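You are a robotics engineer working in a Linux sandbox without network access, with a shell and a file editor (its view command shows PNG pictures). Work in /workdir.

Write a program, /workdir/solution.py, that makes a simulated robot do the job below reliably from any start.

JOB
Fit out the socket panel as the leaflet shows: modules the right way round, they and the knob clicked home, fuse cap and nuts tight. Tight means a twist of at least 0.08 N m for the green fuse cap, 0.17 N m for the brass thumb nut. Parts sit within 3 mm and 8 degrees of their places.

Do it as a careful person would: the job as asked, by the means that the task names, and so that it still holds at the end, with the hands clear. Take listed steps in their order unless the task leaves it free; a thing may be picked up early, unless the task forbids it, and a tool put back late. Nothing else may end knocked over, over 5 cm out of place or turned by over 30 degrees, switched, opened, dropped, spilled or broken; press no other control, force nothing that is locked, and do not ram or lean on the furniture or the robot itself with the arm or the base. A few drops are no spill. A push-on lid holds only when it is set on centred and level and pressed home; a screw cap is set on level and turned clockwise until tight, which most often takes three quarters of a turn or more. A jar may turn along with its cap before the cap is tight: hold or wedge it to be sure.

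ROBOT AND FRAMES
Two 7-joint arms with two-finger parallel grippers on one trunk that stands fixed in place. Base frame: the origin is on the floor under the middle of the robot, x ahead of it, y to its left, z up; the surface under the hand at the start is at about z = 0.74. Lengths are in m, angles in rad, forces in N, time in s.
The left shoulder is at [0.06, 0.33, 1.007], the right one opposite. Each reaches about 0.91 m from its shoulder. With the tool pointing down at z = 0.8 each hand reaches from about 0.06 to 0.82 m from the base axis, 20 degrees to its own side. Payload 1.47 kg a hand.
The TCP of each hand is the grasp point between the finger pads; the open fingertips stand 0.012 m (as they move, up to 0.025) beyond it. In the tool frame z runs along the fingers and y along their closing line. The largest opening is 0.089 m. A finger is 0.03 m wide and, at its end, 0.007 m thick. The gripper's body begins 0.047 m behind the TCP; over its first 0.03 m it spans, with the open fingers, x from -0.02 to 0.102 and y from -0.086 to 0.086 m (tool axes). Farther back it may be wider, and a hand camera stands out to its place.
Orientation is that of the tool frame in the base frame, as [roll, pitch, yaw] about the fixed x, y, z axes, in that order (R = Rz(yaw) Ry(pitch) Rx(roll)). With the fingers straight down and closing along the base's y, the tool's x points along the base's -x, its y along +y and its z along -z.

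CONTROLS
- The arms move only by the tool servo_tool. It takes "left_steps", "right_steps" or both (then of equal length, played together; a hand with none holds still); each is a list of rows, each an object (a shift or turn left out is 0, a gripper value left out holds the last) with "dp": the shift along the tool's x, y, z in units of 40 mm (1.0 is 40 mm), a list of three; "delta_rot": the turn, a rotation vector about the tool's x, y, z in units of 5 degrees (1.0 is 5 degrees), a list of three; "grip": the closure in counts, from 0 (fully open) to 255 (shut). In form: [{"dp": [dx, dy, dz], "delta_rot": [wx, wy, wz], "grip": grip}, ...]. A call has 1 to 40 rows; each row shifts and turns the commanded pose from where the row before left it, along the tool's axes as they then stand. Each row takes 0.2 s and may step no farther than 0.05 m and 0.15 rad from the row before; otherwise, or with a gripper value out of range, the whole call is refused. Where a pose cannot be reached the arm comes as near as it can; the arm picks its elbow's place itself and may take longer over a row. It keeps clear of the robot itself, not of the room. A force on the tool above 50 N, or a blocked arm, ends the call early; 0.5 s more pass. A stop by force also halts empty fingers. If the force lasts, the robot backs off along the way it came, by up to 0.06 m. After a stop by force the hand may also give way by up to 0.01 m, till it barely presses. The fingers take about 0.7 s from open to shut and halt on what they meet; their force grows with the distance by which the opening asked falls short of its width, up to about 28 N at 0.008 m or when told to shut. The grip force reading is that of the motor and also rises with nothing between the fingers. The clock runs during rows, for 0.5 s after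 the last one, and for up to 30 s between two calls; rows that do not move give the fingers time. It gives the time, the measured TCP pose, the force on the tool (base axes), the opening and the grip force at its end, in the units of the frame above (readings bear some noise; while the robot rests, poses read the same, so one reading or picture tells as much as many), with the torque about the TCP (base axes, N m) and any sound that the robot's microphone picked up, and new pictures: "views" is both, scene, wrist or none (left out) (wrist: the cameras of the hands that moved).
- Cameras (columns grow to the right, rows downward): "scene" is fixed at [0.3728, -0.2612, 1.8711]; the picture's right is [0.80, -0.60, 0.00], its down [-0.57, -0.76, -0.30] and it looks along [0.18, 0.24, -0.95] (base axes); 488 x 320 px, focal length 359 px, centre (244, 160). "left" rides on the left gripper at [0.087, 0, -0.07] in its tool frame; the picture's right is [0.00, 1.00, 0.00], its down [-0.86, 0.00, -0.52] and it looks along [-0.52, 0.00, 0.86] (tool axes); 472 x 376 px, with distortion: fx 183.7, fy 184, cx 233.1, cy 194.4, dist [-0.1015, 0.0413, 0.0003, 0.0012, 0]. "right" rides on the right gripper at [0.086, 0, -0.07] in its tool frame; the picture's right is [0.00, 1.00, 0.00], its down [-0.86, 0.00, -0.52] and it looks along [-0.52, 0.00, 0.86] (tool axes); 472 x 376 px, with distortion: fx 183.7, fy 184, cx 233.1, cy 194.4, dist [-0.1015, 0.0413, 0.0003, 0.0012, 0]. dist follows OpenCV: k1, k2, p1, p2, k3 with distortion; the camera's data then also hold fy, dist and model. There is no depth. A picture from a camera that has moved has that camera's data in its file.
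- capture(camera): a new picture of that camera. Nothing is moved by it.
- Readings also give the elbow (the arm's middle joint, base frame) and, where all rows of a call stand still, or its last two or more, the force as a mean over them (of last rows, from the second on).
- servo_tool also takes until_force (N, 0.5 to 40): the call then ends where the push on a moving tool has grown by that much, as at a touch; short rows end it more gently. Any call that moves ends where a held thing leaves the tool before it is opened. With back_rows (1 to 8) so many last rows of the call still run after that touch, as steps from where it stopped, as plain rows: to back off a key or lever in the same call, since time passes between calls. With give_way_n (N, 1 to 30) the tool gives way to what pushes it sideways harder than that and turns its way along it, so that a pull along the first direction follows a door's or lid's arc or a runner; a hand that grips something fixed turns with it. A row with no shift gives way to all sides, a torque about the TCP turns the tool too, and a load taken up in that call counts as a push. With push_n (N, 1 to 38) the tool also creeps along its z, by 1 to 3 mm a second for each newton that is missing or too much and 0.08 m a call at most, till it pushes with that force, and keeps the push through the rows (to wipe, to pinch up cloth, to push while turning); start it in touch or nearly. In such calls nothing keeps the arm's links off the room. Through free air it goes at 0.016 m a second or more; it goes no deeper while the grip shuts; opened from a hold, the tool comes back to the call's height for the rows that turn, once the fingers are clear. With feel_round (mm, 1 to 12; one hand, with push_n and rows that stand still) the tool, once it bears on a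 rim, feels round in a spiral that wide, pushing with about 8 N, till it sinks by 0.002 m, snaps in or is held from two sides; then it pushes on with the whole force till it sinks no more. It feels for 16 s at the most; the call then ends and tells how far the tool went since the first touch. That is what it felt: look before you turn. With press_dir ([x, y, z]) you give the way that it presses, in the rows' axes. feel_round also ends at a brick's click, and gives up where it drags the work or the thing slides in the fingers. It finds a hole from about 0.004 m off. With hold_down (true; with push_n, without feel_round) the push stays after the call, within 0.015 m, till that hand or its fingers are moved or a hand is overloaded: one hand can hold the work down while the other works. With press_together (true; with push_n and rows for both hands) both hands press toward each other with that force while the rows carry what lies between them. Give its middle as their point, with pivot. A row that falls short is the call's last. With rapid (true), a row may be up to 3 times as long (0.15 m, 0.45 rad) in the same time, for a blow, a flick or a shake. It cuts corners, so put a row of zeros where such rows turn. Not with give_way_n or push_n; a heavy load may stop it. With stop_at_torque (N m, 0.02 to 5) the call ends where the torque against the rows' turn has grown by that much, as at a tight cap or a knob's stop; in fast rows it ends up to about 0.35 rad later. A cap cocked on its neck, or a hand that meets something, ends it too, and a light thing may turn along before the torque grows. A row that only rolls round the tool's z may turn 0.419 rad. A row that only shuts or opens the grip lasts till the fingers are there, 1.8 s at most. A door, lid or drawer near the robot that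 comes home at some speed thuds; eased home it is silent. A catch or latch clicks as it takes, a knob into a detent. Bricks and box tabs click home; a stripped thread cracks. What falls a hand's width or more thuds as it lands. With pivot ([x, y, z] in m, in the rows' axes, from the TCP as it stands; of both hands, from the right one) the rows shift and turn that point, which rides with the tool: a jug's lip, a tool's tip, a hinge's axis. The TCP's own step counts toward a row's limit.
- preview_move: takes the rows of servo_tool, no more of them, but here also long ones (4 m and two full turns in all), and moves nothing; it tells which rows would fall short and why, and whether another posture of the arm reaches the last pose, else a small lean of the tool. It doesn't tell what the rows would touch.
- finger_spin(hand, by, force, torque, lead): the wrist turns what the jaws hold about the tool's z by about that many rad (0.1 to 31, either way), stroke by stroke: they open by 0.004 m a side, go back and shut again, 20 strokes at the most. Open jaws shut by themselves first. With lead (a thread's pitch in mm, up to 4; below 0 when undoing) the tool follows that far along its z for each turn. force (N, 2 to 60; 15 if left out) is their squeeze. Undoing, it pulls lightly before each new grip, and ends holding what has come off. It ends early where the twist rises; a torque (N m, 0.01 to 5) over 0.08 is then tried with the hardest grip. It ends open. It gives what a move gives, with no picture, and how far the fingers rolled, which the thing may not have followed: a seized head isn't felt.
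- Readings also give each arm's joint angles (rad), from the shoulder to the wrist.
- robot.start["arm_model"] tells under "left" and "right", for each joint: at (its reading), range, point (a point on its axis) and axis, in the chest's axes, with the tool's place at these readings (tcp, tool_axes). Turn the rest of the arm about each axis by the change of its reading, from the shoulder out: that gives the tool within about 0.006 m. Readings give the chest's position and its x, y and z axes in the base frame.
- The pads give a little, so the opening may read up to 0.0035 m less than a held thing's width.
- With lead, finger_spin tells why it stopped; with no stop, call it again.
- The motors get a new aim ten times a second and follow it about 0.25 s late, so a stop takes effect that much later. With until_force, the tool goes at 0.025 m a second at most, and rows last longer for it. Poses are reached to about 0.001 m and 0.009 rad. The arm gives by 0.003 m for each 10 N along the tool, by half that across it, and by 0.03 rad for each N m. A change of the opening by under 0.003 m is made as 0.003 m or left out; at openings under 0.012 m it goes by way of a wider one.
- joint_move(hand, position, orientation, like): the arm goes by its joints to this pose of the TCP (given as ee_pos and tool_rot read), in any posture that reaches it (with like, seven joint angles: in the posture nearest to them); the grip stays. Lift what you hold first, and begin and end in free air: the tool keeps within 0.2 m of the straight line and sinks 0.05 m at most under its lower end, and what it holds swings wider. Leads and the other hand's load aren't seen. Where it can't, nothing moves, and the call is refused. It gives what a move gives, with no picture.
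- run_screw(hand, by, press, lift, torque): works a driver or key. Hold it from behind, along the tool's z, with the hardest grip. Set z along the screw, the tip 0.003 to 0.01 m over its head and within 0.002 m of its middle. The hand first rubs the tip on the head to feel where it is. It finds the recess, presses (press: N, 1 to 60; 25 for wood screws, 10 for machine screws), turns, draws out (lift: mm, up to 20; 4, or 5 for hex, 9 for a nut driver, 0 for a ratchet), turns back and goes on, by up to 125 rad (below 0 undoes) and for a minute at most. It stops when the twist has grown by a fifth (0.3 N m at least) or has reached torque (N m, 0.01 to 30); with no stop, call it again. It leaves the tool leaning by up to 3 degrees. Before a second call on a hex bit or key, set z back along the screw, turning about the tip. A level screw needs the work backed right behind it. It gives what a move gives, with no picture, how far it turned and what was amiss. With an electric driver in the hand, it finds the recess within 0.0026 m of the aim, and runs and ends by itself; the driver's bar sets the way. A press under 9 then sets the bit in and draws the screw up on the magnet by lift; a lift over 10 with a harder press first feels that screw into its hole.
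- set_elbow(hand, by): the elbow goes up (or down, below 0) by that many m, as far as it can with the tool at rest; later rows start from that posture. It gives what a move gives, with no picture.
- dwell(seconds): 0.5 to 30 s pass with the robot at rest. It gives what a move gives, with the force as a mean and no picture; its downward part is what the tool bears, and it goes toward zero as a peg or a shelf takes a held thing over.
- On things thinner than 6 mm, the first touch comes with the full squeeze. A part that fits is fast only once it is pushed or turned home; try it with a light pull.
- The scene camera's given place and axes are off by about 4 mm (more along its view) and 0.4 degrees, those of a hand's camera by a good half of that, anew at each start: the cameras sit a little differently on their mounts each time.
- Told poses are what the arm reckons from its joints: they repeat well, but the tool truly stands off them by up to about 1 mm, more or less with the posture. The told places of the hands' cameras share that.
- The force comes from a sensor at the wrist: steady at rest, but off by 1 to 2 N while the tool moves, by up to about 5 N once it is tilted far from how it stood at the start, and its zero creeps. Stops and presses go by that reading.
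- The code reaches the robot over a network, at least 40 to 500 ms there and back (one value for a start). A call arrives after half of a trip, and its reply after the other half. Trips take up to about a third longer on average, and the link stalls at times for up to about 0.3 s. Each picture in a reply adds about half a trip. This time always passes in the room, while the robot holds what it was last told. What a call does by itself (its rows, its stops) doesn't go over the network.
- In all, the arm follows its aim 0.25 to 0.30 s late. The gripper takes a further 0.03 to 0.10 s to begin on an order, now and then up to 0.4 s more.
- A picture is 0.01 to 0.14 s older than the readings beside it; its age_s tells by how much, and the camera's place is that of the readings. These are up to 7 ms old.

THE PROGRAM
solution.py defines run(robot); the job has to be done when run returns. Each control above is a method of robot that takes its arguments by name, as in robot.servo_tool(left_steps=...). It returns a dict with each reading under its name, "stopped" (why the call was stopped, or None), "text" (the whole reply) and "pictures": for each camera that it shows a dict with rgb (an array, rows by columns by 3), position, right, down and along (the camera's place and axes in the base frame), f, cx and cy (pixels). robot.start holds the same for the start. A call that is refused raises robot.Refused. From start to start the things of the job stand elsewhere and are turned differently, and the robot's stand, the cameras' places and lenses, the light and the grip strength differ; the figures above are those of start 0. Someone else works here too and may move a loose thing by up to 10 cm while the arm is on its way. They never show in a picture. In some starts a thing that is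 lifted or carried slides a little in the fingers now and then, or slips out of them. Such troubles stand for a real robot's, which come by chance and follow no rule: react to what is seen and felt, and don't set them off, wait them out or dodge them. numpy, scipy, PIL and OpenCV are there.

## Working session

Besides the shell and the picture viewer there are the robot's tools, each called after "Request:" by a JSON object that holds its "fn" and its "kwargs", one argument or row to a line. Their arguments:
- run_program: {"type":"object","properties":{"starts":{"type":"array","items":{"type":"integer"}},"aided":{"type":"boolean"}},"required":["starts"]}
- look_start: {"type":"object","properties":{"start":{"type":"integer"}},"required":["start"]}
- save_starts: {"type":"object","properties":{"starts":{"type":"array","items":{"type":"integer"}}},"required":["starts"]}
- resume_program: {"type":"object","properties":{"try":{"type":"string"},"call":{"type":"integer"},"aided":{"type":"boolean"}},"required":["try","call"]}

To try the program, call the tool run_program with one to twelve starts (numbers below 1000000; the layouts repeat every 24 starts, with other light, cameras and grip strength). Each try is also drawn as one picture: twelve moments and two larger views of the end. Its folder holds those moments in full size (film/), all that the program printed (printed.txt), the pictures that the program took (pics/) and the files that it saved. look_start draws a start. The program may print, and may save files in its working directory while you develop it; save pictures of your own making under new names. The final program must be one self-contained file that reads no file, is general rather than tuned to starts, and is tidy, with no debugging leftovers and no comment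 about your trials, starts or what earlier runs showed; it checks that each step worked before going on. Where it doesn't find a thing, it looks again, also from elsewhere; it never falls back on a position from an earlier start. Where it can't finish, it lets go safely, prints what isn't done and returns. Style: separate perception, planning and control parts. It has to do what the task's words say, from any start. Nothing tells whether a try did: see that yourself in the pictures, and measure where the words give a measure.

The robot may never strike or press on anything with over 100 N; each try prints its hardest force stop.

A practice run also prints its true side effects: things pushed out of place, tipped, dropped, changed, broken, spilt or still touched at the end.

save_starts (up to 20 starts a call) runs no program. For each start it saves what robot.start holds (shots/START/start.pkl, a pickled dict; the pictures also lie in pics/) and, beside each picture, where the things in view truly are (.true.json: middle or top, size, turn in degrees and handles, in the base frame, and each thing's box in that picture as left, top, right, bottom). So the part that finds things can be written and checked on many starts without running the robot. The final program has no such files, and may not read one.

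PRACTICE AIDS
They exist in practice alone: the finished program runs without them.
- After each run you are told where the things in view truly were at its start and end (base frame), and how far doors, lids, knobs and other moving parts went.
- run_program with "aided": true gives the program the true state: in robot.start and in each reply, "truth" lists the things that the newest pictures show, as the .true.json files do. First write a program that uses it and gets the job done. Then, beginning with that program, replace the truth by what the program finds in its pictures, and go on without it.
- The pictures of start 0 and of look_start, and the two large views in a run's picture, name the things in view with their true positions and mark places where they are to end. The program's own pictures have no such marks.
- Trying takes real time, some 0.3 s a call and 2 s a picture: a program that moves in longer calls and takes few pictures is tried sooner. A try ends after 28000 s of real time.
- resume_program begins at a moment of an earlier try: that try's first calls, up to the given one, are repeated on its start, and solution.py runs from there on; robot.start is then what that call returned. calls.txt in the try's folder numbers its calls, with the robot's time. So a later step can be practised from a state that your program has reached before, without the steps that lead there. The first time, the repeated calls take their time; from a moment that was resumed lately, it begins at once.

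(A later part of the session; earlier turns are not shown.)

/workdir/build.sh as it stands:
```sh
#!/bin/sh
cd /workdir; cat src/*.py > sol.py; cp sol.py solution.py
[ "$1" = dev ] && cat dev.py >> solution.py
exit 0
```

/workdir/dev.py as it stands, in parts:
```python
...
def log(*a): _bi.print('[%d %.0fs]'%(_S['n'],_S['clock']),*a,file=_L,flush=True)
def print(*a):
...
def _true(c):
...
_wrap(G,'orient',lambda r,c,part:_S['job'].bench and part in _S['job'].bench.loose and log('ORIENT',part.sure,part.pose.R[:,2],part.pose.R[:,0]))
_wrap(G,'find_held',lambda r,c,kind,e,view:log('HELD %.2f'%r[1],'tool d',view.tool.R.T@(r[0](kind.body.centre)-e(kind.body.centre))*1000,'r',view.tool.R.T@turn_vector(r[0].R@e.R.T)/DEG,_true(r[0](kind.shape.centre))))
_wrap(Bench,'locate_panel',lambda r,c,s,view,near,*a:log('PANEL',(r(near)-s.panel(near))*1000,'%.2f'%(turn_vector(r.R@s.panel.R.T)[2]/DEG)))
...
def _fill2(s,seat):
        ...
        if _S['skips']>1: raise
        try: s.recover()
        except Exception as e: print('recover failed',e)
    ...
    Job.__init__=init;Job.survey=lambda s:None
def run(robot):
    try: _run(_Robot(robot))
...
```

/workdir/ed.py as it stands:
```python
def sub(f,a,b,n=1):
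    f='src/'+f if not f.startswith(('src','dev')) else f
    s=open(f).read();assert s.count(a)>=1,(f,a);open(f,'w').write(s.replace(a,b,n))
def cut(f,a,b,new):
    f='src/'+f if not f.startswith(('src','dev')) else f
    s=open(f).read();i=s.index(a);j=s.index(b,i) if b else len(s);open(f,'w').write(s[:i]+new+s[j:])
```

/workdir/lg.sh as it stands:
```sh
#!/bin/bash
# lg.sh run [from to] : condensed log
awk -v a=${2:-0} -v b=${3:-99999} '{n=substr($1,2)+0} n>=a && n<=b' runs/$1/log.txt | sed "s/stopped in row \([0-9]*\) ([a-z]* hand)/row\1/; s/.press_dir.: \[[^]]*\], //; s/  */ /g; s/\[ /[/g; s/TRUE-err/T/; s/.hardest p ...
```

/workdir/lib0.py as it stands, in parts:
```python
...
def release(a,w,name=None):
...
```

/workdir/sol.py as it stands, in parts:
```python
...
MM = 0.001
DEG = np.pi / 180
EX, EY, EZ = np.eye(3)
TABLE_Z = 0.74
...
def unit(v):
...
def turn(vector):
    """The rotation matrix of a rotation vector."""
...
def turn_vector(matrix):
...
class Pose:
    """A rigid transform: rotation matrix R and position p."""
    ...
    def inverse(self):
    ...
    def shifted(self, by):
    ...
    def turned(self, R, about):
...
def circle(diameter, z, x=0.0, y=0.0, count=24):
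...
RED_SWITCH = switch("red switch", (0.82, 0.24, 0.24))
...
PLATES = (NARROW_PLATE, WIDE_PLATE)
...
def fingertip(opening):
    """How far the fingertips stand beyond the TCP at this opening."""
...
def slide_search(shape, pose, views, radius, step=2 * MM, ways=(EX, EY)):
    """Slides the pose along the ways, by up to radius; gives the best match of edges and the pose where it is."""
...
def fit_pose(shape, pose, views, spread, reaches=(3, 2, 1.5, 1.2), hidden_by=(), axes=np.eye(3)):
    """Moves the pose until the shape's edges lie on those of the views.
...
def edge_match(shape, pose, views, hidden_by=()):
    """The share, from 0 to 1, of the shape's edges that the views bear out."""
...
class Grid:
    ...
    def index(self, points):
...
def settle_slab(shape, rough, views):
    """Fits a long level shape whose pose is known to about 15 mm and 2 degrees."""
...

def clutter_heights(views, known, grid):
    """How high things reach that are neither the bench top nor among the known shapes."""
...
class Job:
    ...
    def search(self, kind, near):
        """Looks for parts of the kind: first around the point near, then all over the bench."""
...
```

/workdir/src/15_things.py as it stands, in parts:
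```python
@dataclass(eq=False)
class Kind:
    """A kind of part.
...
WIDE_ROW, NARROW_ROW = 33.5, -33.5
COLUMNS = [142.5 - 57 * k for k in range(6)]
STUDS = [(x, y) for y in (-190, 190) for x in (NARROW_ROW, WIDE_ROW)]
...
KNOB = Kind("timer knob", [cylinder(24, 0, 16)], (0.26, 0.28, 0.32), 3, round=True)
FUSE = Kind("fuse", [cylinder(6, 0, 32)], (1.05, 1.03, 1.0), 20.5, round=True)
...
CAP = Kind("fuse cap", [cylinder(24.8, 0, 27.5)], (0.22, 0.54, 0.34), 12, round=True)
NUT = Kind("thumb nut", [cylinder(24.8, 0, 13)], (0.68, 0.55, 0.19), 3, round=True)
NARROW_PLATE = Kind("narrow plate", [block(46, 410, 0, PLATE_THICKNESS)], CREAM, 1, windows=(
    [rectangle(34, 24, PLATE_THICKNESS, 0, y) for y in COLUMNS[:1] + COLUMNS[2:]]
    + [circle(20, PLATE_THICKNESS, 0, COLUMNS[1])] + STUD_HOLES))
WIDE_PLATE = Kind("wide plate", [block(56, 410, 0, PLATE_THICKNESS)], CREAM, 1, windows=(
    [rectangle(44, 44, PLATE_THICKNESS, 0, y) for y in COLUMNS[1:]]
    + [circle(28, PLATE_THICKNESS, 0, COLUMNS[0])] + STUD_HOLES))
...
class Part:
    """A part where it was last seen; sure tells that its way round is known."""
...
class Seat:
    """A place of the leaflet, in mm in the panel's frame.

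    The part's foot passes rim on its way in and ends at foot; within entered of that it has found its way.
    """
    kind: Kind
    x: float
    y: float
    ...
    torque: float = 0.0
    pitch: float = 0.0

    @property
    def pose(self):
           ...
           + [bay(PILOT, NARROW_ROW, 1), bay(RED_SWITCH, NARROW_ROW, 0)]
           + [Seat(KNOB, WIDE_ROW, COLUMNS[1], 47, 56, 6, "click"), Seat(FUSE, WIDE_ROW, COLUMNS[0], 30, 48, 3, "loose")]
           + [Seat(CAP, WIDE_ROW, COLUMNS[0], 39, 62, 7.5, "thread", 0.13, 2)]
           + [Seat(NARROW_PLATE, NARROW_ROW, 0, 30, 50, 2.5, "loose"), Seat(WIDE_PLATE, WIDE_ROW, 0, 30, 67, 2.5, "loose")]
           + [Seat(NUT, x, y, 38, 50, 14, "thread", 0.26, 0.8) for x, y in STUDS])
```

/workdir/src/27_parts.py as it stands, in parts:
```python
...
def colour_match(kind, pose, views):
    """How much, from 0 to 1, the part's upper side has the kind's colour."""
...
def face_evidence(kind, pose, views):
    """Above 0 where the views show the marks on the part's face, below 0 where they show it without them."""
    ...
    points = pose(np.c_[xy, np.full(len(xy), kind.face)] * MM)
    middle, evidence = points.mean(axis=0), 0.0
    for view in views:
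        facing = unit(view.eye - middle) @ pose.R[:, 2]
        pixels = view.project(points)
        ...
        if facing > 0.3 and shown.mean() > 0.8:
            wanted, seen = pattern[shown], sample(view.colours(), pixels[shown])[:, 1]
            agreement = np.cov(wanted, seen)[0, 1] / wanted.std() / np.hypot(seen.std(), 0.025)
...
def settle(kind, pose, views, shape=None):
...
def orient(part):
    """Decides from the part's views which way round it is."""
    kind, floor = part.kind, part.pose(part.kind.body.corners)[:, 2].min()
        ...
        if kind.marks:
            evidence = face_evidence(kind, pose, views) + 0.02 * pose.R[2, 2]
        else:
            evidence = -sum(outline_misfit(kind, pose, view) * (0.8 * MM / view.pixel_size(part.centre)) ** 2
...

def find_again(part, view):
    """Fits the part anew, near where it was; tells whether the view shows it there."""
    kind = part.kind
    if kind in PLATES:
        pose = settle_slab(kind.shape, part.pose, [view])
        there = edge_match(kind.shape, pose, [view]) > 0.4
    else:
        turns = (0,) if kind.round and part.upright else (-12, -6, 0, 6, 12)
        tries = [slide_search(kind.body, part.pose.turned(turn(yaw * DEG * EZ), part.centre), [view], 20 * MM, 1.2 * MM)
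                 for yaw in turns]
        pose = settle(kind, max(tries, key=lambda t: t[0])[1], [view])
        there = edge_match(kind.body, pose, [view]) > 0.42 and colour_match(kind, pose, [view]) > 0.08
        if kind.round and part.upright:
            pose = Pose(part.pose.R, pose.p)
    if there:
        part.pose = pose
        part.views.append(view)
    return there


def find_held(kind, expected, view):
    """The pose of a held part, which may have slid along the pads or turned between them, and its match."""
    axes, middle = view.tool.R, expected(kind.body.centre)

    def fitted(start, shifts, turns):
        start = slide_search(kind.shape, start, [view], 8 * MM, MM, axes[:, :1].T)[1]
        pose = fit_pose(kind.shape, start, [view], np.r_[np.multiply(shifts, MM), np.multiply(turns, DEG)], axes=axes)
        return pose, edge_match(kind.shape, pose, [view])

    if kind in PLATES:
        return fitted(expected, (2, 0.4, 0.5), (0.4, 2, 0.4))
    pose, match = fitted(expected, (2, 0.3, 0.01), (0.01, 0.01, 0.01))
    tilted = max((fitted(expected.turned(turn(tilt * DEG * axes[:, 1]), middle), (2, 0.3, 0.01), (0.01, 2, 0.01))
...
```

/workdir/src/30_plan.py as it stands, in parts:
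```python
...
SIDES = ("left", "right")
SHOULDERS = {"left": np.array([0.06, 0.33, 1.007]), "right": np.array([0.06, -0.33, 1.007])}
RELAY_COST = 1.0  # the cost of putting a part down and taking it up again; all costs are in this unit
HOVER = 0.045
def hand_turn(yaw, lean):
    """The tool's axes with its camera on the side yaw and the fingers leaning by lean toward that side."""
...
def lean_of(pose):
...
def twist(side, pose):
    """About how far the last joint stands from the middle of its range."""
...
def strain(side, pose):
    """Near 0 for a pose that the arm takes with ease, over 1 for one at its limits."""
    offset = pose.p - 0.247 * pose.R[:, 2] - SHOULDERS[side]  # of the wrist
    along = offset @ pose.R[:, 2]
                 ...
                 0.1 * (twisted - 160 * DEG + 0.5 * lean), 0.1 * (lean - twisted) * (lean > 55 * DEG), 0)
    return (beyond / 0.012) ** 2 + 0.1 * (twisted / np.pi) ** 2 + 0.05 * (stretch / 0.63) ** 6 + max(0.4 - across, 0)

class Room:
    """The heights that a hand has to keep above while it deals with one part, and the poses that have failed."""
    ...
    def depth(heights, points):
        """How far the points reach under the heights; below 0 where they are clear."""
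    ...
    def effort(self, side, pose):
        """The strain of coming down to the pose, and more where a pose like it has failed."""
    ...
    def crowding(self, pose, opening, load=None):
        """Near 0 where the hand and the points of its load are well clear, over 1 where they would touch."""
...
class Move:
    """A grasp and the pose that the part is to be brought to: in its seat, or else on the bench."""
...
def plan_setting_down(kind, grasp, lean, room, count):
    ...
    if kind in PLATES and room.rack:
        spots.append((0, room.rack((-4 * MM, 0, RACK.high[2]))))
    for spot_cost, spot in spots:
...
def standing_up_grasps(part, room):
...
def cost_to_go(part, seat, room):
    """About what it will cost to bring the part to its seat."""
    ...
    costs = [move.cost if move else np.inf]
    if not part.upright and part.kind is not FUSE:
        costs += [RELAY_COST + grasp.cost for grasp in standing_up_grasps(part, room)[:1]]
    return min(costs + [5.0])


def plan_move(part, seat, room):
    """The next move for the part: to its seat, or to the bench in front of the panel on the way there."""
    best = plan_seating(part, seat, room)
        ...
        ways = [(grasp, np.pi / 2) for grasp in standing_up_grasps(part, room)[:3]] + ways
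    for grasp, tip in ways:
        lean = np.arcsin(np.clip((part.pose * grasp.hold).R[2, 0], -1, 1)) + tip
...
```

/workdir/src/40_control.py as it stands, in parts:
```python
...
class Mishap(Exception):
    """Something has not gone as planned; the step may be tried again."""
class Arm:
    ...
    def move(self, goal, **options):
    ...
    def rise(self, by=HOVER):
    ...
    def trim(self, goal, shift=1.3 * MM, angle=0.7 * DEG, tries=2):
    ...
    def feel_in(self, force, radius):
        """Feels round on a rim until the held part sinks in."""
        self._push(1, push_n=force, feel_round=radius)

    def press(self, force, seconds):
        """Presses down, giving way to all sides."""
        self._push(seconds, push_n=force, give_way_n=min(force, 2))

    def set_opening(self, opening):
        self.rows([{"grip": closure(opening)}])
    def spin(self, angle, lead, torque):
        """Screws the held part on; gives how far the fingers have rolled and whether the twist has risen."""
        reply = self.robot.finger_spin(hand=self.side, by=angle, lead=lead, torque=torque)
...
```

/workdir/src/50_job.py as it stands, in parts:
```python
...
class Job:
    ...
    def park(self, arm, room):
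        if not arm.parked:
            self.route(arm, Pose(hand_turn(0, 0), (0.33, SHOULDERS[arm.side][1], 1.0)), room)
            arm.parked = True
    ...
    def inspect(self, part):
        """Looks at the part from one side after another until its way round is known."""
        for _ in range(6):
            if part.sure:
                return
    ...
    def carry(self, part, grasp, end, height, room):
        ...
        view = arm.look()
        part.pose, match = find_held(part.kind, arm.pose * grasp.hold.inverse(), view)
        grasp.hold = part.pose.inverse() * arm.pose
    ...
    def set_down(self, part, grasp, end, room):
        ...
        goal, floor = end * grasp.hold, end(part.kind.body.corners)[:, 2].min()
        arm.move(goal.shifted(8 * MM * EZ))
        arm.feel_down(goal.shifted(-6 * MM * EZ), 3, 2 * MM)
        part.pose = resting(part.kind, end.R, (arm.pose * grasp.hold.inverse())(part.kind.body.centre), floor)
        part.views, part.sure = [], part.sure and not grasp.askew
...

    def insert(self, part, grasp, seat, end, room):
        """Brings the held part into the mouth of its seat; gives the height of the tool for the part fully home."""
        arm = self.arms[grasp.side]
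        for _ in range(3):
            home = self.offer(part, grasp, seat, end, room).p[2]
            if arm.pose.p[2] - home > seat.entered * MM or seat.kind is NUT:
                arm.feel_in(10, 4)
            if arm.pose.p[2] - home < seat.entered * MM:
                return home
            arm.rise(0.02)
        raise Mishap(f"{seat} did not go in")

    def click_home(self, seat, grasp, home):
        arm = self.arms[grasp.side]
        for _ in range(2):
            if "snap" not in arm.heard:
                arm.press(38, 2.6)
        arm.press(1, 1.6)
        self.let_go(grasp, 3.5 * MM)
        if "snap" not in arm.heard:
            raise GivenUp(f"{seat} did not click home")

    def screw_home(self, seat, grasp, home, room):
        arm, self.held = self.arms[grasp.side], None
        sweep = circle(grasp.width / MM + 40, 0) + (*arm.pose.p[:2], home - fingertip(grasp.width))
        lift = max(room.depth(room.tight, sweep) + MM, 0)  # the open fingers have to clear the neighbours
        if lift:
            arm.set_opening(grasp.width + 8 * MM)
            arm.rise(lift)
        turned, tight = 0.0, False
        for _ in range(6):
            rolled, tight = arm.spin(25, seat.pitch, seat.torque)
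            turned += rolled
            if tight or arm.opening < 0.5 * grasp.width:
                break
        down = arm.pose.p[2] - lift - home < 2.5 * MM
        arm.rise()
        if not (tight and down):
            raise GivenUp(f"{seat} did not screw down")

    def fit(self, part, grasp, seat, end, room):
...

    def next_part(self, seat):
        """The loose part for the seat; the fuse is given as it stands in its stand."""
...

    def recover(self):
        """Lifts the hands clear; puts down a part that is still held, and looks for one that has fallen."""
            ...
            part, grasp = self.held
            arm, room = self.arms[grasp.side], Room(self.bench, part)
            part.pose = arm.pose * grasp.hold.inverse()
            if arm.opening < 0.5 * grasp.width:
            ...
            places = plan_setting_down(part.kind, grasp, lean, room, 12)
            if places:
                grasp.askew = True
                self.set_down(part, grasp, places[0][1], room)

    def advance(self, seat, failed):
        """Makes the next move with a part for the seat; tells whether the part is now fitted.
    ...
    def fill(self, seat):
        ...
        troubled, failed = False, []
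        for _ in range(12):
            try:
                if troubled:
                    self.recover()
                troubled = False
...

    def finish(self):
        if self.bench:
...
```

```bash
cd /workdir && cp -r src src_015 && cat > e.py <<'EOF'
from ed import *
f='27_parts.py'
sub(f,'''    middle, evidence = points.mean(axis=0), 0.0
''','''    middle, evidence = points.mean(axis=0), 0.0
    channel = 0 if kind is RED_SWITCH else 1  # a dark dot on red shows in the red channel alone
''')
sub(f,'pixels[shown])[:, 1]','pixels[shown])[:, channel]')
sub(f,'''            evidence = face_evidence(kind, pose, views) + 0.02 * pose.R[2, 2]
''','''            evidence = -0.25 if pose.R[2, 2] < -0.5 else face_evidence(kind, pose, views) + 0.02 * pose.R[2, 2]
''')
sub(f,'''    """Decides from the part's views which way round it is."""''','''    """Decides from the part's views which way round it is; face down only once all other faces look blank."""''')
cut(f,'def find_again','def find_held','''def find_again(part, view):
    """Fits the part anew, near where it was; tells whether the view shows it there."""
    kind, views = part.kind, [view]
    shape = kind.shape if part.sure else kind.body

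    def merit(pose):
        marks = face_evidence(kind, pose, views) if kind.marks and part.sure else 0
        return edge_match(shape, pose, views) + 0.3 * marks - 5 * np.linalg.norm(pose(shape.centre) - part.pose(shape.centre))

    if kind in PLATES:
        pose = settle_slab(kind.shape, part.pose, views)
        there = edge_match(kind.shape, pose, views) > 0.4
    else:
        turns = (0,) if kind.round and part.upright else (-12, -6, 0, 6, 12)
        starts = [slide_search(shape, part.pose.turned(turn(yaw * DEG * EZ), part.centre), views, 20 * MM, 1.2 * MM)[1]
                  for yaw in turns]
        pose = max((settle(kind, start, views, shape) for start in starts + [part.pose]), key=merit)
        there = edge_match(shape, pose, views) > 0.42 and colour_match(kind, pose, views) > 0.08
        if kind.round and part.upright:
            pose = Pose(part.pose.R, pose.p)
    if there:
        part.pose = pose
        part.views.append(view)
    return there


''')
cut(f,'def find_held',None,'''def find_held(kind, expected, view):
    """The pose of a held part, which may have slid along the pads; a plate may also have turned between them."""
    axes, middle = view.tool.R, expected(kind.body.centre)
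    shifts, turns = ((2, 0.4, 0.5), (0.4, 2, 0.4)) if kind in PLATES else ((2, 0.3, 0.01), (0.01, 0.01, 0.01))
    start = slide_search(kind.shape, expected, [view], 8 * MM, MM, axes[:, :1].T)[1]
    pose = fit_pose(kind.shape, start, [view], np.r_[np.multiply(shifts, MM), np.multiply(turns, DEG)], axes=axes)
    aside = axes[:, 0] @ (pose(kind.body.centre) - middle)
    if aside > 2.5 * MM and kind not in PLATES:  # a part that has slid toward the fingertips shows in the same place
        sight = unit(middle - view.eye)
        pose = pose.shifted(-aside * sight / (sight @ axes[:, 0]))
    return pose
''')
EOF
python e.py && ./build.sh && python tagain.py 014_start0 015_start1 015_start2 015_start3; for r in 014_start0 015_start1 015_start2 015_start3; do grep -h "HELD" runs/$r/log.txt | sed 's/  */ /g; s/\[ /[/g' | awk '{print}' | python3 -c "
import sys,re
for l in sys.stdin:
    m=re.search(r'HELD (\S+) tool d \[([^]]*)\] r \[([^]]*)\]',l);d=list(map(float,m[2].split()));r=list(map(float,m[3].split()))
    if max(map(abs,d))>1.5 or max(map(abs,r))>2 or float(m[1])<.35: print('$r',l.strip()[:170])"; done
```

```text
015_start1 52 red switch True [ 3.3 -1.  -1.1] False
socket 12 mean [ 0.  -0.3] sd [0.6 0.6]
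charger 4 mean [ 0.8 -0. ] sd [0.3 0.4]
timer 5 mean [0.4 0. ] sd [0.8 0.6]
white switch L 53 mean [-0.1 -0.8] sd [0.4 0.5]
pilot light L 8 mean [-0.1  0.3] sd [0.5 0.4]
pilot light 4 mean [-0.1  0.1] sd [0.6 0.5]
red switch 3 mean [-0.6 -0. ] sd [0.6 0.6]
timer knob 5 mean [ 1.2 -0.3] sd [0.5 0.6]
fuse stand 4 mean [0.3 0.1] sd [0.4 0.5]
fuse cap 7 mean [0.8 0.1] sd [0.5 0.4]
thumb nut 8 mean [-0.4 -0.6] sd [0.8 0.4]
white switch 14 mean [-0.4 -0.2] sd [0.6 0.6]
red switch L 13 mean [-0.4 -0.9] sd [1.3 1. ]
014_start0 [1303 1798s] HELD 0.40 tool d [-1.9 -0.1 0. ] r [-0. 0. 0.] TRUE-err [-1. 0.8 1.1] yaw 111.0 tilt 0 foot 0.811
014_start0 [1337 1851s] HELD 0.35 tool d [-1.9 0.3 -0. ] r [0. 0. -0.] TRUE-err [-0.8 1. -0.3] yaw 106.0 tilt 0 foot 0.818
014_start0 [1372 1967s] HELD 0.63 tool d [-0.4 -0.3 1.6] r [-0.4 -2.8 -0.1] TRUE-err [-1. 0.9 0.8] yaw -90.0 tilt 5 foot 0.762
014_start0 [1395 1996s] HELD 0.30 tool d [2.3 0.1 0.2] r [0. -0.2 -0. ] TRUE-err [0.6 -0.1 2.2] yaw -90.0 tilt 6 foot 0.798
015_start1 [538 889s] HELD 0.53 tool d [2. -0.5 -0. ] r [-0. -16.6 -0. ] TRUE-err [2.3 -0.6 0. ] yaw 75.0 tilt 1 foot 0.804
015_start2 [111 213s] HELD 0.39 tool d [0. -0.2 3. ] r [-0. 0. -0.] TRUE-err [0. -0.6 2.5] yaw -90.0 tilt 1 foot 0.779
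015_start2 [423 732s] HELD 0.40 tool d [-2. -0.2 0. ] r [-0. 0. -0.] TRUE-err [-0.6 -0.7 0.5] yaw -1.0 tilt 0 foot 0.812
015_start2 [443 764s] HELD 0.56 tool d [0.6 -0.4 0. ] r [-0. -17. -0.] TRUE-err [0.9 -0.4 -0.3] yaw 91.0 tilt 0 foot 0.804
015_start2 [451 790s] HELD 0.60 tool d [2.8 0.2 -0. ] r [-0. -10.2 -0. ] TRUE-err [3.2 -2.1 0.6] yaw 105.0 tilt 15 foot 0.804
015_start2 [459 810s] HELD 0.55 tool d [0.6 -0. 0. ] r [-0. -10.1 -0. ] TRUE-err [2. -0.8 -0.5] yaw 104.0 tilt 39 foot 0.806
015_start2 [499 884s] HELD 0.38 tool d [-1.9 -0. -0. ] r [0. 0. 0.] TRUE-err [-0.9 0.9 -0.3] yaw -136.0 tilt 1 foot 0.818
015_start2 [507 909s] HELD 0.34 tool d [-1. 0. -0.] r [0. 0. 0.] TRUE-err [-1.2 0.9 -1. ] yaw -136.0 tilt 1 foot 0.818
015_start3 [218 376s] HELD 0.54 tool d [-6.7 0.1 -0. ] r [0. 0. -0.] TRUE-err [-0.4 1.7 -3.2] yaw 115.0 tilt 90 foot 0.769
015_start3 [299 500s] HELD 0.38 tool d [-2.2 -0.2 -0. ] r [-0. -0. -0.] TRUE-err [-0.6 0.1 0.1] yaw -23.0 tilt 0 foot 0.77
```

```bash
cd /workdir && for r in 014_start0 015_start1 015_start2 015_start3; do echo == $r; ALL=1 ./lg.sh $r | awk '/===== the (narrow|wide)/{f=1} /===== the thumb/{f=0} f' | grep "=====\|OFFERED\|feel_round\|HELD\|PRINT\|PLAN\|AGAIN\|uf: [34]" | sed 's/{push_n: 10, feel_round: 4}/FEEL/' | cut -c1-170; done
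```

```text
== 014_start0
1341 ===== the narrow plate at 0 mm in the narrow row real 1865
1341 PLAN right (682.8 -12.0 778.4 tw90 ln8) w46/60 -> (528.9 -32.3 796.4 tw90 ln8) SEATS 0.08
1345 AGAIN True 0.83/0.59 d[-1.6 -0.4 0. ] r[-0.0, -0.0, 0.03] T [-0.7 0.6 0. ] yaw -90.0 tilt 0 foot 0.752
1353 HELD 0.69 tool d [0.1 -0.3 0.1] r [0.1 -0. -0.1] T [-0.6 0.5 0.3] yaw -90.0 tilt 0 foot 0.806
1359 r 15 {uf: 4} p [528. -32.4 796.4] F [0. 0.7 1. ] w46.0 [row15: TOUCH]
1359 OFFERED d[-0.2 0.3 0. ] r[-0.13, -0.17, 0.07]
1361 ===== the wide plate at 0 mm in the wide row real 1893
1361 PLAN right (760.6 -9.6 782.0 tw-0 ln20) w13/27 -> (401.8 80.0 770.0 tw0 ln20) relay 1.56
1364 AGAIN True 0.77/0.38 d[0.2 -0.2 0. ] r[-0.0, 0.0, -0.03] T [-0.7 0.2 -0. ] yaw -90.0 tilt 0 foot 0.752
1372 HELD 0.63 tool d [-0.4 -0.3 1.6] r [-0.4 -2.8 -0.1] T [-1. 0.9 0.8] yaw -90.0 tilt 5 foot 0.762
1374 r 8 {uf: 3} p [401.1 80.7 785.8] F [0.2 1.2 0.3] w13.6 [row3: TOUCH]
1376 PLAN right (403.0 81.3 763.2 tw90 ln0) w56/70 -> (595.9 -29.2 793.2 tw90 ln0) SEATS 0.34
1379 AGAIN False 0.17/0.30 d[0. 0. 0.] r[0.0, 0.0, 0.0] T [-1. 1.3 -14. ] yaw -90.0 tilt 4 foot 0.74
1382 PRINT Trying again: the wide plate is not where it was.
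1383 PLAN left (403.2 80.0 775.2 tw-90 ln-0) w56/70 -> (595.9 -29.2 793.2 tw-90 ln-0) SEATS 0.35
1387 AGAIN True 0.46/0.44 d[0. 2.5 -0. ] r[-0.0, -0.0, -1.26] T [-0.8 2.4 -2. ] yaw -90.0 tilt 4 foot 0.74
1395 HELD 0.30 tool d [2.3 0.1 0.2] r [0. -0.2 -0. ] T [0.6 -0.1 2.2] yaw -90.0 tilt 6 foot 0.798
1401 l 23 {uf: 4} p [596.2 -26.9 800.7] F [0. -2.2 -2. ] w56.0 [row19: TOUCH]
1401 OFFERED d[0. -0.9 7.2] r[0.44, 0.06, -0.01]
1402 l 5 FEEL p [597. -28.8 791.9] F [1.7 0.9 5. ] w56.4 [the left went: [0.0003, -0.0021, -0.0042]]
== 015_start1
558 ===== the narrow plate at 0 mm in the narrow row real 839
558 PLAN right (700.4 -33.1 778.5 tw90 ln8) w46/60 -> (529.2 -32.8 796.4 tw90 ln8) SEATS 0.09
562 AGAIN True 0.86/0.52 d[-0.8 1.1 0. ] r[0.0, -0.0, 0.04] T [-0.4 1. 0. ] yaw -90.0 tilt 0 foot 0.752
570 HELD 0.74 tool d [-0.2 0.1 -0.1] r [0. 0. -0.2] T [0. 0.9 -0. ] yaw -90.0 tilt 0 foot 0.806
576 r 15 {uf: 4} p [528.9 -31.9 796.7] F [-0.7 1. 0.8] w46.0 [row15: TOUCH]
576 OFFERED d[0.4 0.1 -0.1] r[-0.02, 0.09, -0.11]
578 ===== the wide plate at 0 mm in the wide row real 865
578 PLAN right (778.1 -30.0 782.5 tw0 ln30) w13/27 -> (693.8 -30.1 782.5 tw0 ln30) relay 1.62
581 AGAIN True 0.86/0.36 d[-0.8 1.3 -0. ] r[0.0, -0.0, 0.04] T [-0.1 1.3 -0. ] yaw -90.0 tilt 0 foot 0.752
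589 HELD 0.81 tool d [-0.7 -0.4 0. ] r [-0.1 0.4 -0. ] T [-0.2 1.4 -0.2] yaw -90.0 tilt 0 foot 0.781
591 r 8 {uf: 3} p [694.6 -30.2 782.7] F [-0.3 1.2 0.4] w13.2 [row8: TOUCH]
593 PLAN right (696.6 -32.4 777.1 tw90 ln8) w56/70 -> (596.2 -32.5 795.1 tw90 ln8) SEATS 0.40
596 AGAIN True 0.87/0.32 d[-0.1 -0.2 -0. ] r[0.0, -0.0, 0.19] T [-0.5 1.1 -0. ] yaw -90.0 tilt 0 foot 0.752
604 HELD 0.64 tool d [0.1 0.1 -0.1] r [0. -0.1 -0.3] T [-0.3 0.5 -0.3] yaw -90.0 tilt 0 foot 0.822
610 r 23 {uf: 4} p [596.3 -32.4 795.2] F [-0.8 1.1 -0.8] w56.0 [row23: TOUCH]
610 OFFERED d[0.3 -0.8 0.1] r[-0.09, -0.05, -0.06]
== 015_start2
547 ===== the narrow plate at 0 mm in the narrow row real 996
547 PLAN right (700.5 -79.7 776.6 tw90 ln-0) w46/60 -> (529.4 -79.9 794.6 tw90 ln0) SEATS 0.08
551 AGAIN True 0.83/0.71 d[-0.4 -0.3 -0. ] r[-0.0, -0.0, -0.11] T [0.1 -0.1 0. ] yaw -90.0 tilt 0 foot 0.752
557 PRINT Trying again: the right arm was stopped (right hand): the held thing left the tool.
562 PLAN right (705.6 -79.2 776.6 tw269 ln0) w46/60 -> (529.4 -79.9 794.6 tw-90 ln0) SEATS 0.13
566 AGAIN True 0.81/0.37 d[0.5 0.3 0. ] r[0.0, -0.0, -0.05] T [1.1 0.1 0. ] yaw -91.0 tilt 0 foot 0.752
574 HELD 0.67 tool d [0.8 -0.5 -0.2] r [0. -0. 0.2] T [0.7 -0.3 -0.2] yaw -90.0 tilt 0 foot 0.805
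580 r 15 {uf: 4} p [529.2 -79.7 794.7] F [0.6 0.5 0.4] w46.1 [row15: TOUCH]
580 OFFERED d[0.3 0. 0.2] r[0.14, 0.16, -0.16]
582 ===== the wide plate at 0 mm in the wide row real 1045
582 PLAN right (780.3 -79.7 782.0 tw0 ln20) w13/27 -> (402.4 -0.0 770.0 tw0 ln20) relay 1.46
585 AGAIN True 0.68/0.37 d[-0.7 -0.1 0. ] r[-0.0, -0.0, -0.29] T [0.1 0.2 0. ] yaw -90.0 tilt 0 foot 0.752
593 HELD 0.77 tool d [0.2 -0.4 -0.4] r [-0.1 0.7 0.1] T [-0.3 0.5 0.1] yaw -90.0 tilt 0 foot 0.77
595 r 8 {uf: 3} p [404.3 0.1 770.7] F [0.9 0.4 0.2] w13.2 [row7: TOUCH]
597 PLAN right (403.8 0.5 763.2 tw90 ln0) w56/70 -> (596.4 -79.8 793.2 tw90 ln0) SEATS 0.34
600 AGAIN True 0.82/0.31 d[0.2 -0.5 0. ] r[-0.0, -0.0, 0.18] T [-0. 0. 0.] yaw -90.0 tilt 0 foot 0.74
604 PRINT Trying again: the right arm was row2: the held thing left the tool.
608 PLAN left (404.5 -0.4 763.2 tw-89 ln0) w56/70 -> (596.4 -79.8 793.2 tw-90 ln-0) SEATS 0.36
612 AGAIN True 0.74/0.35 d[-0.4 0.2 -0. ] r[-0.0, -0.0, 0.16] T [0.1 -0.2 -0. ] yaw -89.0 tilt 0 foot 0.74
620 HELD 0.64 tool d [-0.3 -0.2 0.1] r [0.1 -0.1 0.1] T [0.1 0.4 -0. ] yaw -90.0 tilt 0 foot 0.823
626 l 23 {uf: 4} p [595.9 -80.6 797.7] F [0.8 0.6 -0.8] w55.9 [row21: TOUCH]
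626 OFFERED d[-0.3 -0.4 4. ] r[0.47, 0.15, -0.13]
627 l 5 FEEL p [595.8 -80.8 795. ] F [1.2 -1.2 6.9] w55.9 [the left went: [-0.0005, -0.0003, -0.0022]]
== 015_start3
367 ===== the narrow plate at 0 mm in the narrow row real 584
367 PLAN left (694.8 105.7 776.6 tw-87 ln0) w46/60 -> (528.4 120.6 794.6 tw-90 ln0) SEATS 0.07
371 AGAIN True 0.82/0.70 d[-0.6 -0.4 -0. ] r[0.0, -0.0, -0.17] T [-0.8 0.3 0. ] yaw -88.0 tilt 0 foot 0.752
379 HELD 0.70 tool d [-0.2 0.3 0. ] r [-0. 0.1 0.1] T [-1.4 0.4 0.1] yaw -90.0 tilt 0 foot 0.805
385 l 14 {uf: 4} p [528.9 119.6 794.7] F [-1.4 0.1 1.1] w46.0 [row14: TOUCH]
385 OFFERED d[0.7 0. -0. ] r[0.07, 0.23, 0.14]
387 ===== the wide plate at 0 mm in the wide row real 610
387 PLAN left (774.2 109.5 782.0 tw3 ln20) w13/27 -> (401.4 -0.0 770.0 tw0 ln20) relay 1.46
390 AGAIN True 0.69/0.38 d[-0.6 -1.4 -0. ] r[-0.0, -0.0, -0.22] T [-0.8 0.2 -0. ] yaw -88.0 tilt 0 foot 0.752
398 HELD 0.75 tool d [-0.4 -0.2 0.4] r [0.2 0.4 -0.1] T [-1. 0. 0.1] yaw -90.0 tilt 0 foot 0.769
400 l 8 {uf: 3} p [401.6 -0.1 770.5] F [-0.1 0.6 0.1] w13.2 [row8: TOUCH]
402 PLAN left (402.2 0.0 763.2 tw-90 ln-0) w56/70 -> (595.4 120.6 793.2 tw-90 ln0) SEATS 0.34
405 AGAIN True 0.81/0.38 d[-0.3 -0.1 0. ] r[0.0, 0.0, -0.21] T [-1.1 -0.1 0. ] yaw -90.0 tilt 0 foot 0.74
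413 HELD 0.69 tool d [-0.1 0.4 -0.4] r [-0. -0. 0.1] T [-1.5 0.2 -0.2] yaw -90.0 tilt 0 foot 0.823
419 l 23 {uf: 4} p [595.2 119.8 793.1] F [-0.3 0.3 0.4] w56.0 [row23: TOUCH]
419 OFFERED d[-0.4 -0.5 0.4] r[-0.08, 0.35, 0.34]
```

```bash
cd /workdir && cat > e.py <<'EOF'
from ed import *
f='15_things.py'
sub(f,'''    The part's foot passes rim on its way in and ends at foot; within entered of that it has found its way.
''','''    The part's foot passes rim on its way in and ends at foot; within entered of that it has found its way.
    A thread of this pitch draws the part down by travel, and is tightened with torque.
''')
sub(f,'''    pitch: float = 0.0
''','''    pitch: float = 0.0
    travel: float = 0.0
''')
cut(f,'           + [Seat(KNOB',None,'''           + [Seat(KNOB, WIDE_ROW, COLUMNS[1], 47, 56, 6, "click"),
              Seat(FUSE, WIDE_ROW, COLUMNS[0], 30, 48, 9, "loose"),
              Seat(CAP, WIDE_ROW, COLUMNS[0], 39, 62, 7.5, "thread", 0.13, 2, 5.8),
              Seat(NARROW_PLATE, NARROW_ROW, 0, 30, 50, 2.5, "loose"),
              Seat(WIDE_PLATE, WIDE_ROW, 0, 30, 67, 2.5, "loose")]
           + [Seat(NUT, x, y, 38, 50, 14, "thread", 0.26, 0.8, 4.7) for x, y in STUDS])

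''')
f='30_plan.py'
sub(f,'RELAY_COST = 1.0','''PARKING = {"left": np.array([0.33, 0.33, 1.0]), "right": np.array([0.33, -0.33, 1.0])}
RELAY_COST = 1.0''')
cut(f,'    offset = pose.p - 0.247','    return (beyond','''    wrist = pose.p - 0.247 * pose.R[:, 2]
    offset = wrist - SHOULDERS[side]
    along = offset @ pose.R[:, 2]
    across = np.sqrt(max(offset @ offset - along ** 2, 0))
    stretch, twisted = np.hypot(along, across - 0.076), abs(twist(side, pose))
    lean = lean_of(pose)
    from_other_hand = np.linalg.norm(wrist - PARKING[side] * (1, -1, 1))
    beyond = max(stretch - 0.627, 0.5 * (0.29 - across), 0.3 * (0.25 - offset[0]), 0.5 * (0.29 - from_other_hand),
                 0.1 * (twisted - 160 * DEG + 0.5 * lean), 0.1 * (lean - 14 * DEG - twisted) * (lean > 55 * DEG), 0)
''')
sub(f,'''@dataclass(eq=False)
class Grasp:''','''def plan_touch(point, room):
    """An arm and a pose in which its shut fingertips stand on the point."""
    poses = [Pose(hand_turn(yaw, 0), point + fingertip(0) * EZ) for yaw in np.arange(24) * 15 * DEG]
    return min(((side, pose) for side in SIDES for pose in poses),
               key=lambda option: room.effort(*option) + room.crowding(option[1].shifted(5 * MM * EZ), 0))


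@dataclass(eq=False)
class Grasp:''')
sub(f,'spots.append((0, room.rack','spots.append((-0.3, room.rack')
cut(f,'    if not part.upright and part.kind is not FUSE:\n        costs','def plan_move','''    if not part.upright and part.kind is not FUSE:
        relays = 2 if part.pose.R[2, 2] < -0.9 else 1
        costs += [relays * RELAY_COST + grasp.cost for grasp in standing_up_grasps(part, room)[:1]]
    return min(costs + [6.0])


''')
cut(f,'    for grasp, tip in ways:',None,'''    at_present = cost_to_go(part, seat, room)
    for grasp, tip in ways:
        lean = np.arcsin(np.clip((part.pose * grasp.hold).R[2, 0], -1, 1)) + tip
        least = grasp.cost + RELAY_COST + (0 if tip or part.upright else RELAY_COST)
        for cost, end in plan_setting_down(kind, grasp, lean, room, 12 if tip or kind in PLATES else 5)[:20]:
            if best and least + cost > best.cost - 0.45:
                break
            afterwards = cost_to_go(Part(kind, end), seat, room)
            cost += grasp.cost + RELAY_COST + afterwards
            if (tip or afterwards < at_present - 0.2) and (best is None or cost < best.cost):
                best = Move(grasp, end, cost, False)
    return best
''')
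f='40_control.py'
sub(f,'''        self._push(1, push_n=force, feel_round=radius)
''','''        self._push(1, push_n=force, feel_round=radius)
        if not self.stopped:
            self.ease_off()
''')
sub(f,'''    def set_opening(''','''    def ease_off(self):
        self.press(1, 1.6)

    def set_opening(''')
sub(f,'''"""Screws the held part on; gives''','''"""Screws the held part on or off; gives''')
f='50_job.py'
sub(f,"Pose(hand_turn(0, 0), (0.33, SHOULDERS[arm.side][1], 1.0))","Pose(hand_turn(0, 0), PARKING[arm.side])")
sub(f,'''        for _ in range(6):
            if part.sure:''','''        for _ in range(8):
            if part.sure:''')
sub(f,"part.pose, match = find_held(","part.pose = find_held(")
cut(f,'''        arm.move(goal.shifted(8 * MM * EZ))''','''        part.pose = resting''','''        if arm.feel_down(goal.shifted(8 * MM * EZ), 5) and arm.pose.p[2] - goal.p[2] > 12 * MM:
            raise Mishap(f"something lies where the {part.kind.name} was to be put down")
        if not arm.stopped:
            arm.feel_down(goal.shifted(-6 * MM * EZ), 3, 2 * MM)
''')
cut(f,'    def insert(','    def next_part','''    def insert(self, part, grasp, seat, end, room):
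        """Brings the held part into the mouth of its seat; gives the pose that the part has when it is home."""
        arm = self.arms[grasp.side]
        for _ in range(3):
            home = self.offer(part, grasp, seat, end, room)
            if arm.pose.p[2] - home.p[2] > seat.entered * MM or seat.kind is NUT:
                arm.feel_in(10, 4)
            if arm.pose.p[2] - home.p[2] < seat.entered * MM:
                return home * grasp.hold.inverse()
            arm.rise(0.02)
        raise Mishap(f"{seat} did not go in")

    def feel_seated(self, part, seat):
        """Checks with the shut fingertips that the part is down in its seat, and presses one home that clicks."""
        room = Room(self.bench)
        side, pose = plan_touch(part.pose(part.kind.shape.high * EZ), room)
        arm = self.arms[side]
        self.travel(arm, pose.shifted(0.03 * EZ), room, MM)
        touched = arm.feel_down(pose.shifted(-8 * MM * EZ), 3, 3 * MM)
        if touched and seat.fastening == "click":
            arm.press(38, 2.6)
            arm.ease_off()
        proud = arm.pose.p[2] - pose.p[2]
        arm.rise()
        if not touched:
            self.lose(part)
            raise Mishap(f"{seat} is not in its place")
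        if proud > 2 * MM:
            part.pose = part.pose.shifted(proud * EZ)
            raise Mishap(f"{seat} is not fully down")

    def screw_home(self, part, grasp, seat, room):
        """Turns the held part down its thread until it is tight; if that comes too soon or never, takes it off."""
        arm, tips = self.arms[grasp.side], part.pose(part.kind.grip_height * MM * EZ)
        lift = np.clip(room.depth(room.tight, tips + circle(60, 0)) + 1.2 * MM, 0, 6.2 * MM)  # over the neighbours
        to_go = seat.travel
        for bout in range(6):
            if lift or bout:
                arm.set_opening(grasp.width + 10 * MM)
                place = Pose(arm.pose.R, tips + (fingertip(grasp.width) + lift + max(to_go, 0) * MM) * EZ)
                arm.move(place, rest=1)
                arm.trim(place, 0.8 * MM)
            rolled, tight = arm.spin(25, seat.pitch, seat.torque)
            to_go -= rolled * seat.pitch / (2 * np.pi)
            if arm.opening < 0.5 * grasp.width:
                raise Mishap(f"{seat} is gone")
            if arm.opening > grasp.width + 20 * MM:  # the fingers have caught a neighbour
                lift += 1.2 * MM
            elif tight and to_go < 0.15 * seat.travel:
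                self.held = None
                return arm.rise()
            elif tight:
                break
        for _ in range(4):
            arm.spin(-25, -seat.pitch, 2 * seat.torque)
            if arm.opening < grasp.width + 3 * MM:
                raise Mishap(f"{seat} did not screw down")
        self.held = None
        raise GivenUp(f"{seat} is stuck on its thread")

    def fit(self, part, grasp, seat, end, room):
        """Brings the held part home in its seat and lets go of it."""
        arm = self.arms[grasp.side]
        part.pose = self.insert(part, grasp, seat, end, room)
        if seat.fastening == "thread":
            return self.screw_home(part, grasp, seat, room)
        if seat.fastening == "click":
            for _ in range(2):
                if "snap" not in arm.heard:
                    arm.press(38, 2.6)
            arm.ease_off()
        self.let_go(grasp, 3.5 * MM)
        if part.kind not in PLATES and "snap" not in arm.heard:
            self.feel_seated(part, seat)

''')
sub(f,'def recover(self):','def recover(self, failed=()):')
sub(f,'Room(self.bench, part)\n            part.pose = arm','Room(self.bench, part, failed)\n            part.pose = arm')
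sub(f,'''                grasp.askew = True
''','''                grasp.askew = True
                failed.append(places[0][1] * grasp.hold)
''')
sub(f,'def recover(self, failed=()):','def recover(self, failed):')
sub(f,'''            if places:
                grasp.askew = True
                failed.append(places[0][1] * grasp.hold)
                self.set_down(part, grasp, places[0][1], room)
''','''            if not places:
                raise GivenUp(f"there is no place to put down the {part.kind.name}")
            grasp.askew = True
            failed.append(places[0][1] * grasp.hold)
            self.set_down(part, grasp, places[0][1], room)
            failed.pop()
''')
sub(f,'self.recover()','self.recover(failed)')
sub(f,'for _ in range(12):','for _ in range(16):')
cut(f,'    def finish(self):','def run(','''    def release(self):
        """Lowers a part that is still held until it bears, and lets go of it."""
        if self.held:
            grasp = self.held[1]
            arm = self.arms[grasp.side]
            arm.aim = arm.pose
            arm.feel_down(arm.pose.shifted((TABLE_Z - arm.pose.p[2]) * EZ), 3)
            self.let_go(grasp, 6 * MM)

    def finish(self):
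        """Leaves both hands empty and clear of the work."""
        steps = [self.release] + [lambda arm=arm: self.park(arm, Room(self.bench)) for arm in self.arms.values()]
        for step in steps if self.bench else ():
            try:
                step()
            except Mishap as mishap:
                print(f"While clearing away: {mishap}.")


''')
sub('dev.py',"log('HELD %.2f'%r[1],'tool d',view.tool.R.T@(r[0](kind.body.centre)-e(kind.body.centre))*1000,'r',view.tool.R.T@turn_vector(r[0].R@e.R.T)/DEG,_true(r[0](kind.shape.centre)))","log('HELD %.2f'%edge_match(kind.shape,r,[view]),'tool d',view.tool.R.T@(r(kind.body.centre)-e(kind.body.centre))*1000,'r',view.tool.R.T@turn_vector(r.R@e.R.T)/DEG,_true(r(kind.shape.centre)))")
sub('dev.py',"s.recover()","s.recover([])")
EOF
python e.py && ./build.sh && time python tplan.py 015_start1 015_start3 014_start0 008_start5 2>&1 | grep -v "FIT 0\.[0-4]" | cut -c1-260
```

```text
Traceback (most recent call last):
  File "/workdir/tplan.py", line 9, in <module>
    b=Bench(P);b.find_parts(dict(PARTS),vs);b.find_surroundings(vs);print(r,len(b.loose))
                                            ~~~~~~~~~~~~~~~~~~~^^^^
  File "/workdir/sol.py", line 923, in find_surroundings
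    heights = ndimage.grey_opening(clutter_heights(views, self.shapes(), coarse), size=3)
                                   ^^^^^^^^^^^^^^^
NameError: name 'clutter_heights' is not defined
real	0m17.129s
user	0m17.538s
sys	0m0.415s
```

```bash
cd /workdir && python - <<'EOF'
s=open('src_015/27_parts.py').read();i=s.index('def clutter_heights');open('src/27_parts.py','a').write('\n\n'+s[i:])
EOF
./build.sh && python -m pyflakes sol.py 2>&1 | head; time python tplan.py 015_start1 015_start3 014_start0 008_start5 2>&1 | grep -v "s [LR][^|]*FIT 0\.[0-4]" | cut -c1-260
```

```text
python3.13: No module named pyflakes
015_start1 20
  white sw 0.5s L(60,23 tw56 ln-18) w32+6 g0.32->(34,1 tw-57 ln72) 1.47 | R(34,0 tw25 ln0) w32+6 g0.00->(52,-17 tw-108 ln0)FIT 0.05
  white sw 0.4s L(58,37 tw-90 ln-18) w32+6 g0.15->(34,1 tw-57 ln72) 1.31 | R(34,0 tw115 ln0) w22+6 g0.04->(52,0 tw-34 ln0)FIT 0.06
  pilot li 1.1s L(65,3 tw28 ln0)ask w34+6 g1.34->(40,0 tw-1 ln0) 3.52 | L(39,0 tw-135 ln-18) w18+6 g0.18->(34,2 tw-57 ln72) 1.28 | L(34,0 tw4 ln0) w18+6 g0.00->(52,5 tw0 ln0)FIT 0.01
  red swit 0.9s L(66,21 tw18 ln10) w32+6 g0.03->(40,0 tw14 ln10) 2.21 | R(39,0 tw104 ln-18) w32+6 g0.18->(34,-1 tw57 ln72) 1.29 | L(34,0 tw64 ln0) w22+6 g0.01->(52,11 tw24 ln0)FIT 0.02
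  wide pla 0.1s R(77,-3 tw-22 ln30) w13+7 g0.20->(69,-3 tw-25 ln30) 1.32 | R(69,-3 tw65 ln8) w56+6 g0.07->(59,-3 tw61 ln8)FIT 0.40
  thumb nu 0.1s R(67,-29 tw-2 ln0) w25+6 g0.02->(52,16 tw-1 ln0)FIT 0.98
  thumb nu 0.3s R(78,-37 tw4 ln10) w25+6 g0.06->(40,0 tw1 ln10) 1.08 | L(40,0 tw-1 ln0) w25+6 g0.00->(59,16 tw-42 ln0)FIT 0.02
015_start3 20
  socket 0.4s R(59,-15 tw62 ln0) w42+6 g0.02->(40,0 tw1 ln0) 1.08 | L(40,0 tw89 ln0) w42+6 g0.03->(59,14 tw-71 ln0)FIT 0.06
  timer 0.3s R(69,-14 tw20 ln0) w42+6 g0.03->(40,0 tw1 ln0) 1.07 | L(40,0 tw0 ln0) w42+6 g0.00->(59,20 tw-76 ln0)FIT 0.03
  pilot li 1.0s L(51,34 tw82 ln30)ask w36+6 g8.53->(40,0 tw-60 ln30) 10.71 | R(39,0 tw104 ln-18) w18+6 g0.17->(37,-6 tw64 ln72) 1.24 | L(37,-4 tw4 ln0) w18+6 g0.00->(52,20 tw0 ln0)FIT 0.01
  timer kn 0.5s R(67,-35 tw3 ln0) w24+6 g0.02->(40,0 tw1 ln0) 1.04 | L(40,0 tw0 ln0) w24+6 g0.00->(59,20 tw-1 ln0)FIT 0.01
  fuse cap 0.4s L(76,46 tw4 ln10) w25+6 g0.06->(40,0 tw0 ln10) 1.07 | L(40,0 tw0 ln0) w25+6 g0.00->(59,26 tw7 ln0)FIT 0.01
  wide pla 0.1s L(77,10 tw19 ln20) w13+7 g0.11->(69,10 tw19 ln20) 1.21 | L(69,10 tw-70 ln0) w56+6 g0.05->(59,12 tw-68 ln0)FIT 0.38
  thumb nu 0.4s R(77,-15 tw1 ln10) w25+6 g0.06->(39,0 tw1 ln10) 1.10 | R(40,0 tw1 ln0) w25+6 g0.00->(59,-6 tw64 ln0)FIT 0.03
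  thumb nu 0.2s R(84,-13 tw1 ln30) w25+6 g0.21->(40,0 tw61 ln30) 1.23 | L(40,0 tw0 ln0) w25+6 g0.00->(52,31 tw2 ln0)FIT 0.01
  thumb nu 0.3s R(88,-21 tw6 ln40) w25+6 g0.34->(40,0 tw106 ln40) 1.41 | L(40,0 tw0 ln0) w25+6 g0.00->(59,31 tw-57 ln0)FIT 0.02
014_start0 20
  white sw 1.0s L(60,34 tw-42 ln0) w31+6 g0.01->(40,-4 tw2 ln0) 2.19 | R(41,-3 tw4 ln-18) w32+6 g0.13->(34,-1 tw57 ln72) 1.27 | R(34,0 tw55 ln0) w32+6 g0.01->(52,-17 tw-108 ln0)FIT 0.05
  white sw 1.0s L(58,22 tw74 ln0) w32+6 g0.08->(40,-4 tw2 ln0) 2.27 | R(39,-3 tw93 ln-18) w32+6 g0.15->(34,-1 tw57 ln72) 1.26 | R(34,0 tw-34 ln0) w22+6 g0.01->(52,-11 tw-24 ln0)FIT 0.01
  white sw 1.0s L(53,36 tw-102 ln0) w32+6 g0.04->(40,-4 tw2 ln0) 2.23 | R(39,-3 tw93 ln-18) w32+6 g0.15->(34,-1 tw57 ln72) 1.26 | R(34,0 tw-34 ln0) w22+6 g0.01->(52,-5 tw-29 ln0)FIT 0.02
  pilot li 0.6s L(37,8 tw-153 ln-18) w18+6 g0.36->(34,2 tw-57 ln72) 1.47 | L(34,0 tw4 ln0) w18+6 g0.00->(52,5 tw0 ln0)FIT 0.01
  wide pla 0.1s R(76,0 tw-24 ln20) w13+7 g0.12->(67,0 tw-27 ln20) 1.54 | R(67,0 tw62 ln0) w56+6 g0.36->(59,-2 tw60 ln0)FIT 0.69
  thumb nu 0.2s R(88,-34 tw30 ln50) w25+6 g0.50->(37,0 tw74 ln50) 1.56 | R(37,0 tw-1 ln0) w25+6 g0.00->(52,-21 tw1 ln0)FIT 0.01
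  thumb nu 0.4s R(78,-39 tw4 ln10) w25+6 g0.06->(39,0 tw1 ln10) 1.09 | R(40,0 tw1 ln0) w25+6 g0.00->(59,-21 tw78 ln0)FIT 0.03
  thumb nu 0.2s R(86,-42 tw6 ln30) w25+6 g0.21->(40,0 tw61 ln30) 1.23 | L(40,0 tw0 ln0) w25+6 g0.00->(52,16 tw5 ln0)FIT 0.01
  thumb nu 0.5s R(77,-28 tw-34 ln10) w25+6 g0.06->(39,0 tw1 ln10) 1.08 | L(40,0 tw0 ln0) w25+6 g0.00->(59,16 tw-42 ln0)FIT 0.02
008_start5 20
  white sw 0.5s L(51,39 tw-116 ln-18) w32+6 g0.16->(37,1 tw-60 ln72) 1.56 | R(37,0 tw28 ln0) w32+6 g0.01->(52,-12 tw-113 ln0)FIT 0.05
  white sw 0.5s L(49,27 tw-94 ln-18) w32+6 g0.15->(37,1 tw-60 ln72) 1.55 | R(37,0 tw118 ln0) w22+6 g0.05->(52,0 tw-34 ln0)FIT 0.06
  pilot li 0.7s L(87,32 tw-33 ln40) w33+6 g0.34->(40,0 tw-61 ln40) 2.52 | R(39,0 tw119 ln-18) w18+6 g0.17->(34,-2 tw57 ln72) 1.27 | L(34,0 tw4 ln0) w18+6 g0.00->(52,10 tw-4 ln0)FIT 0.01
  fuse cap 0.2s L(90,36 tw11 ln50) w25+6 g0.52->(37,0 tw-74 ln50) 1.59 | L(37,0 tw1 ln0) w25+6 g0.00->(59,16 tw2 ln0)FIT 0.01
  wide pla 0.1s L(78,2 tw25 ln30) w13+7 g0.21->(70,2 tw25 ln30) 1.33 | L(70,2 tw-64 ln8) w56+6 g0.07->(59,2 tw-60 ln8)FIT 0.40
  thumb nu 0.3s R(79,-25 tw-34 ln10) w25+6 g0.12->(39,0 tw0 ln10) 1.13 | L(40,0 tw-1 ln0) w25+6 g0.00->(52,20 tw0 ln0)FIT 0.01
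  thumb nu 0.3s R(79,-31 tw0 ln10) w25+6 g0.06->(39,0 tw0 ln10) 1.09 | L(40,0 tw-1 ln0) w25+6 g0.00->(59,20 tw-47 ln0)FIT 0.02
real	1m25.979s
user	1m27.564s
sys	0m1.203s
```

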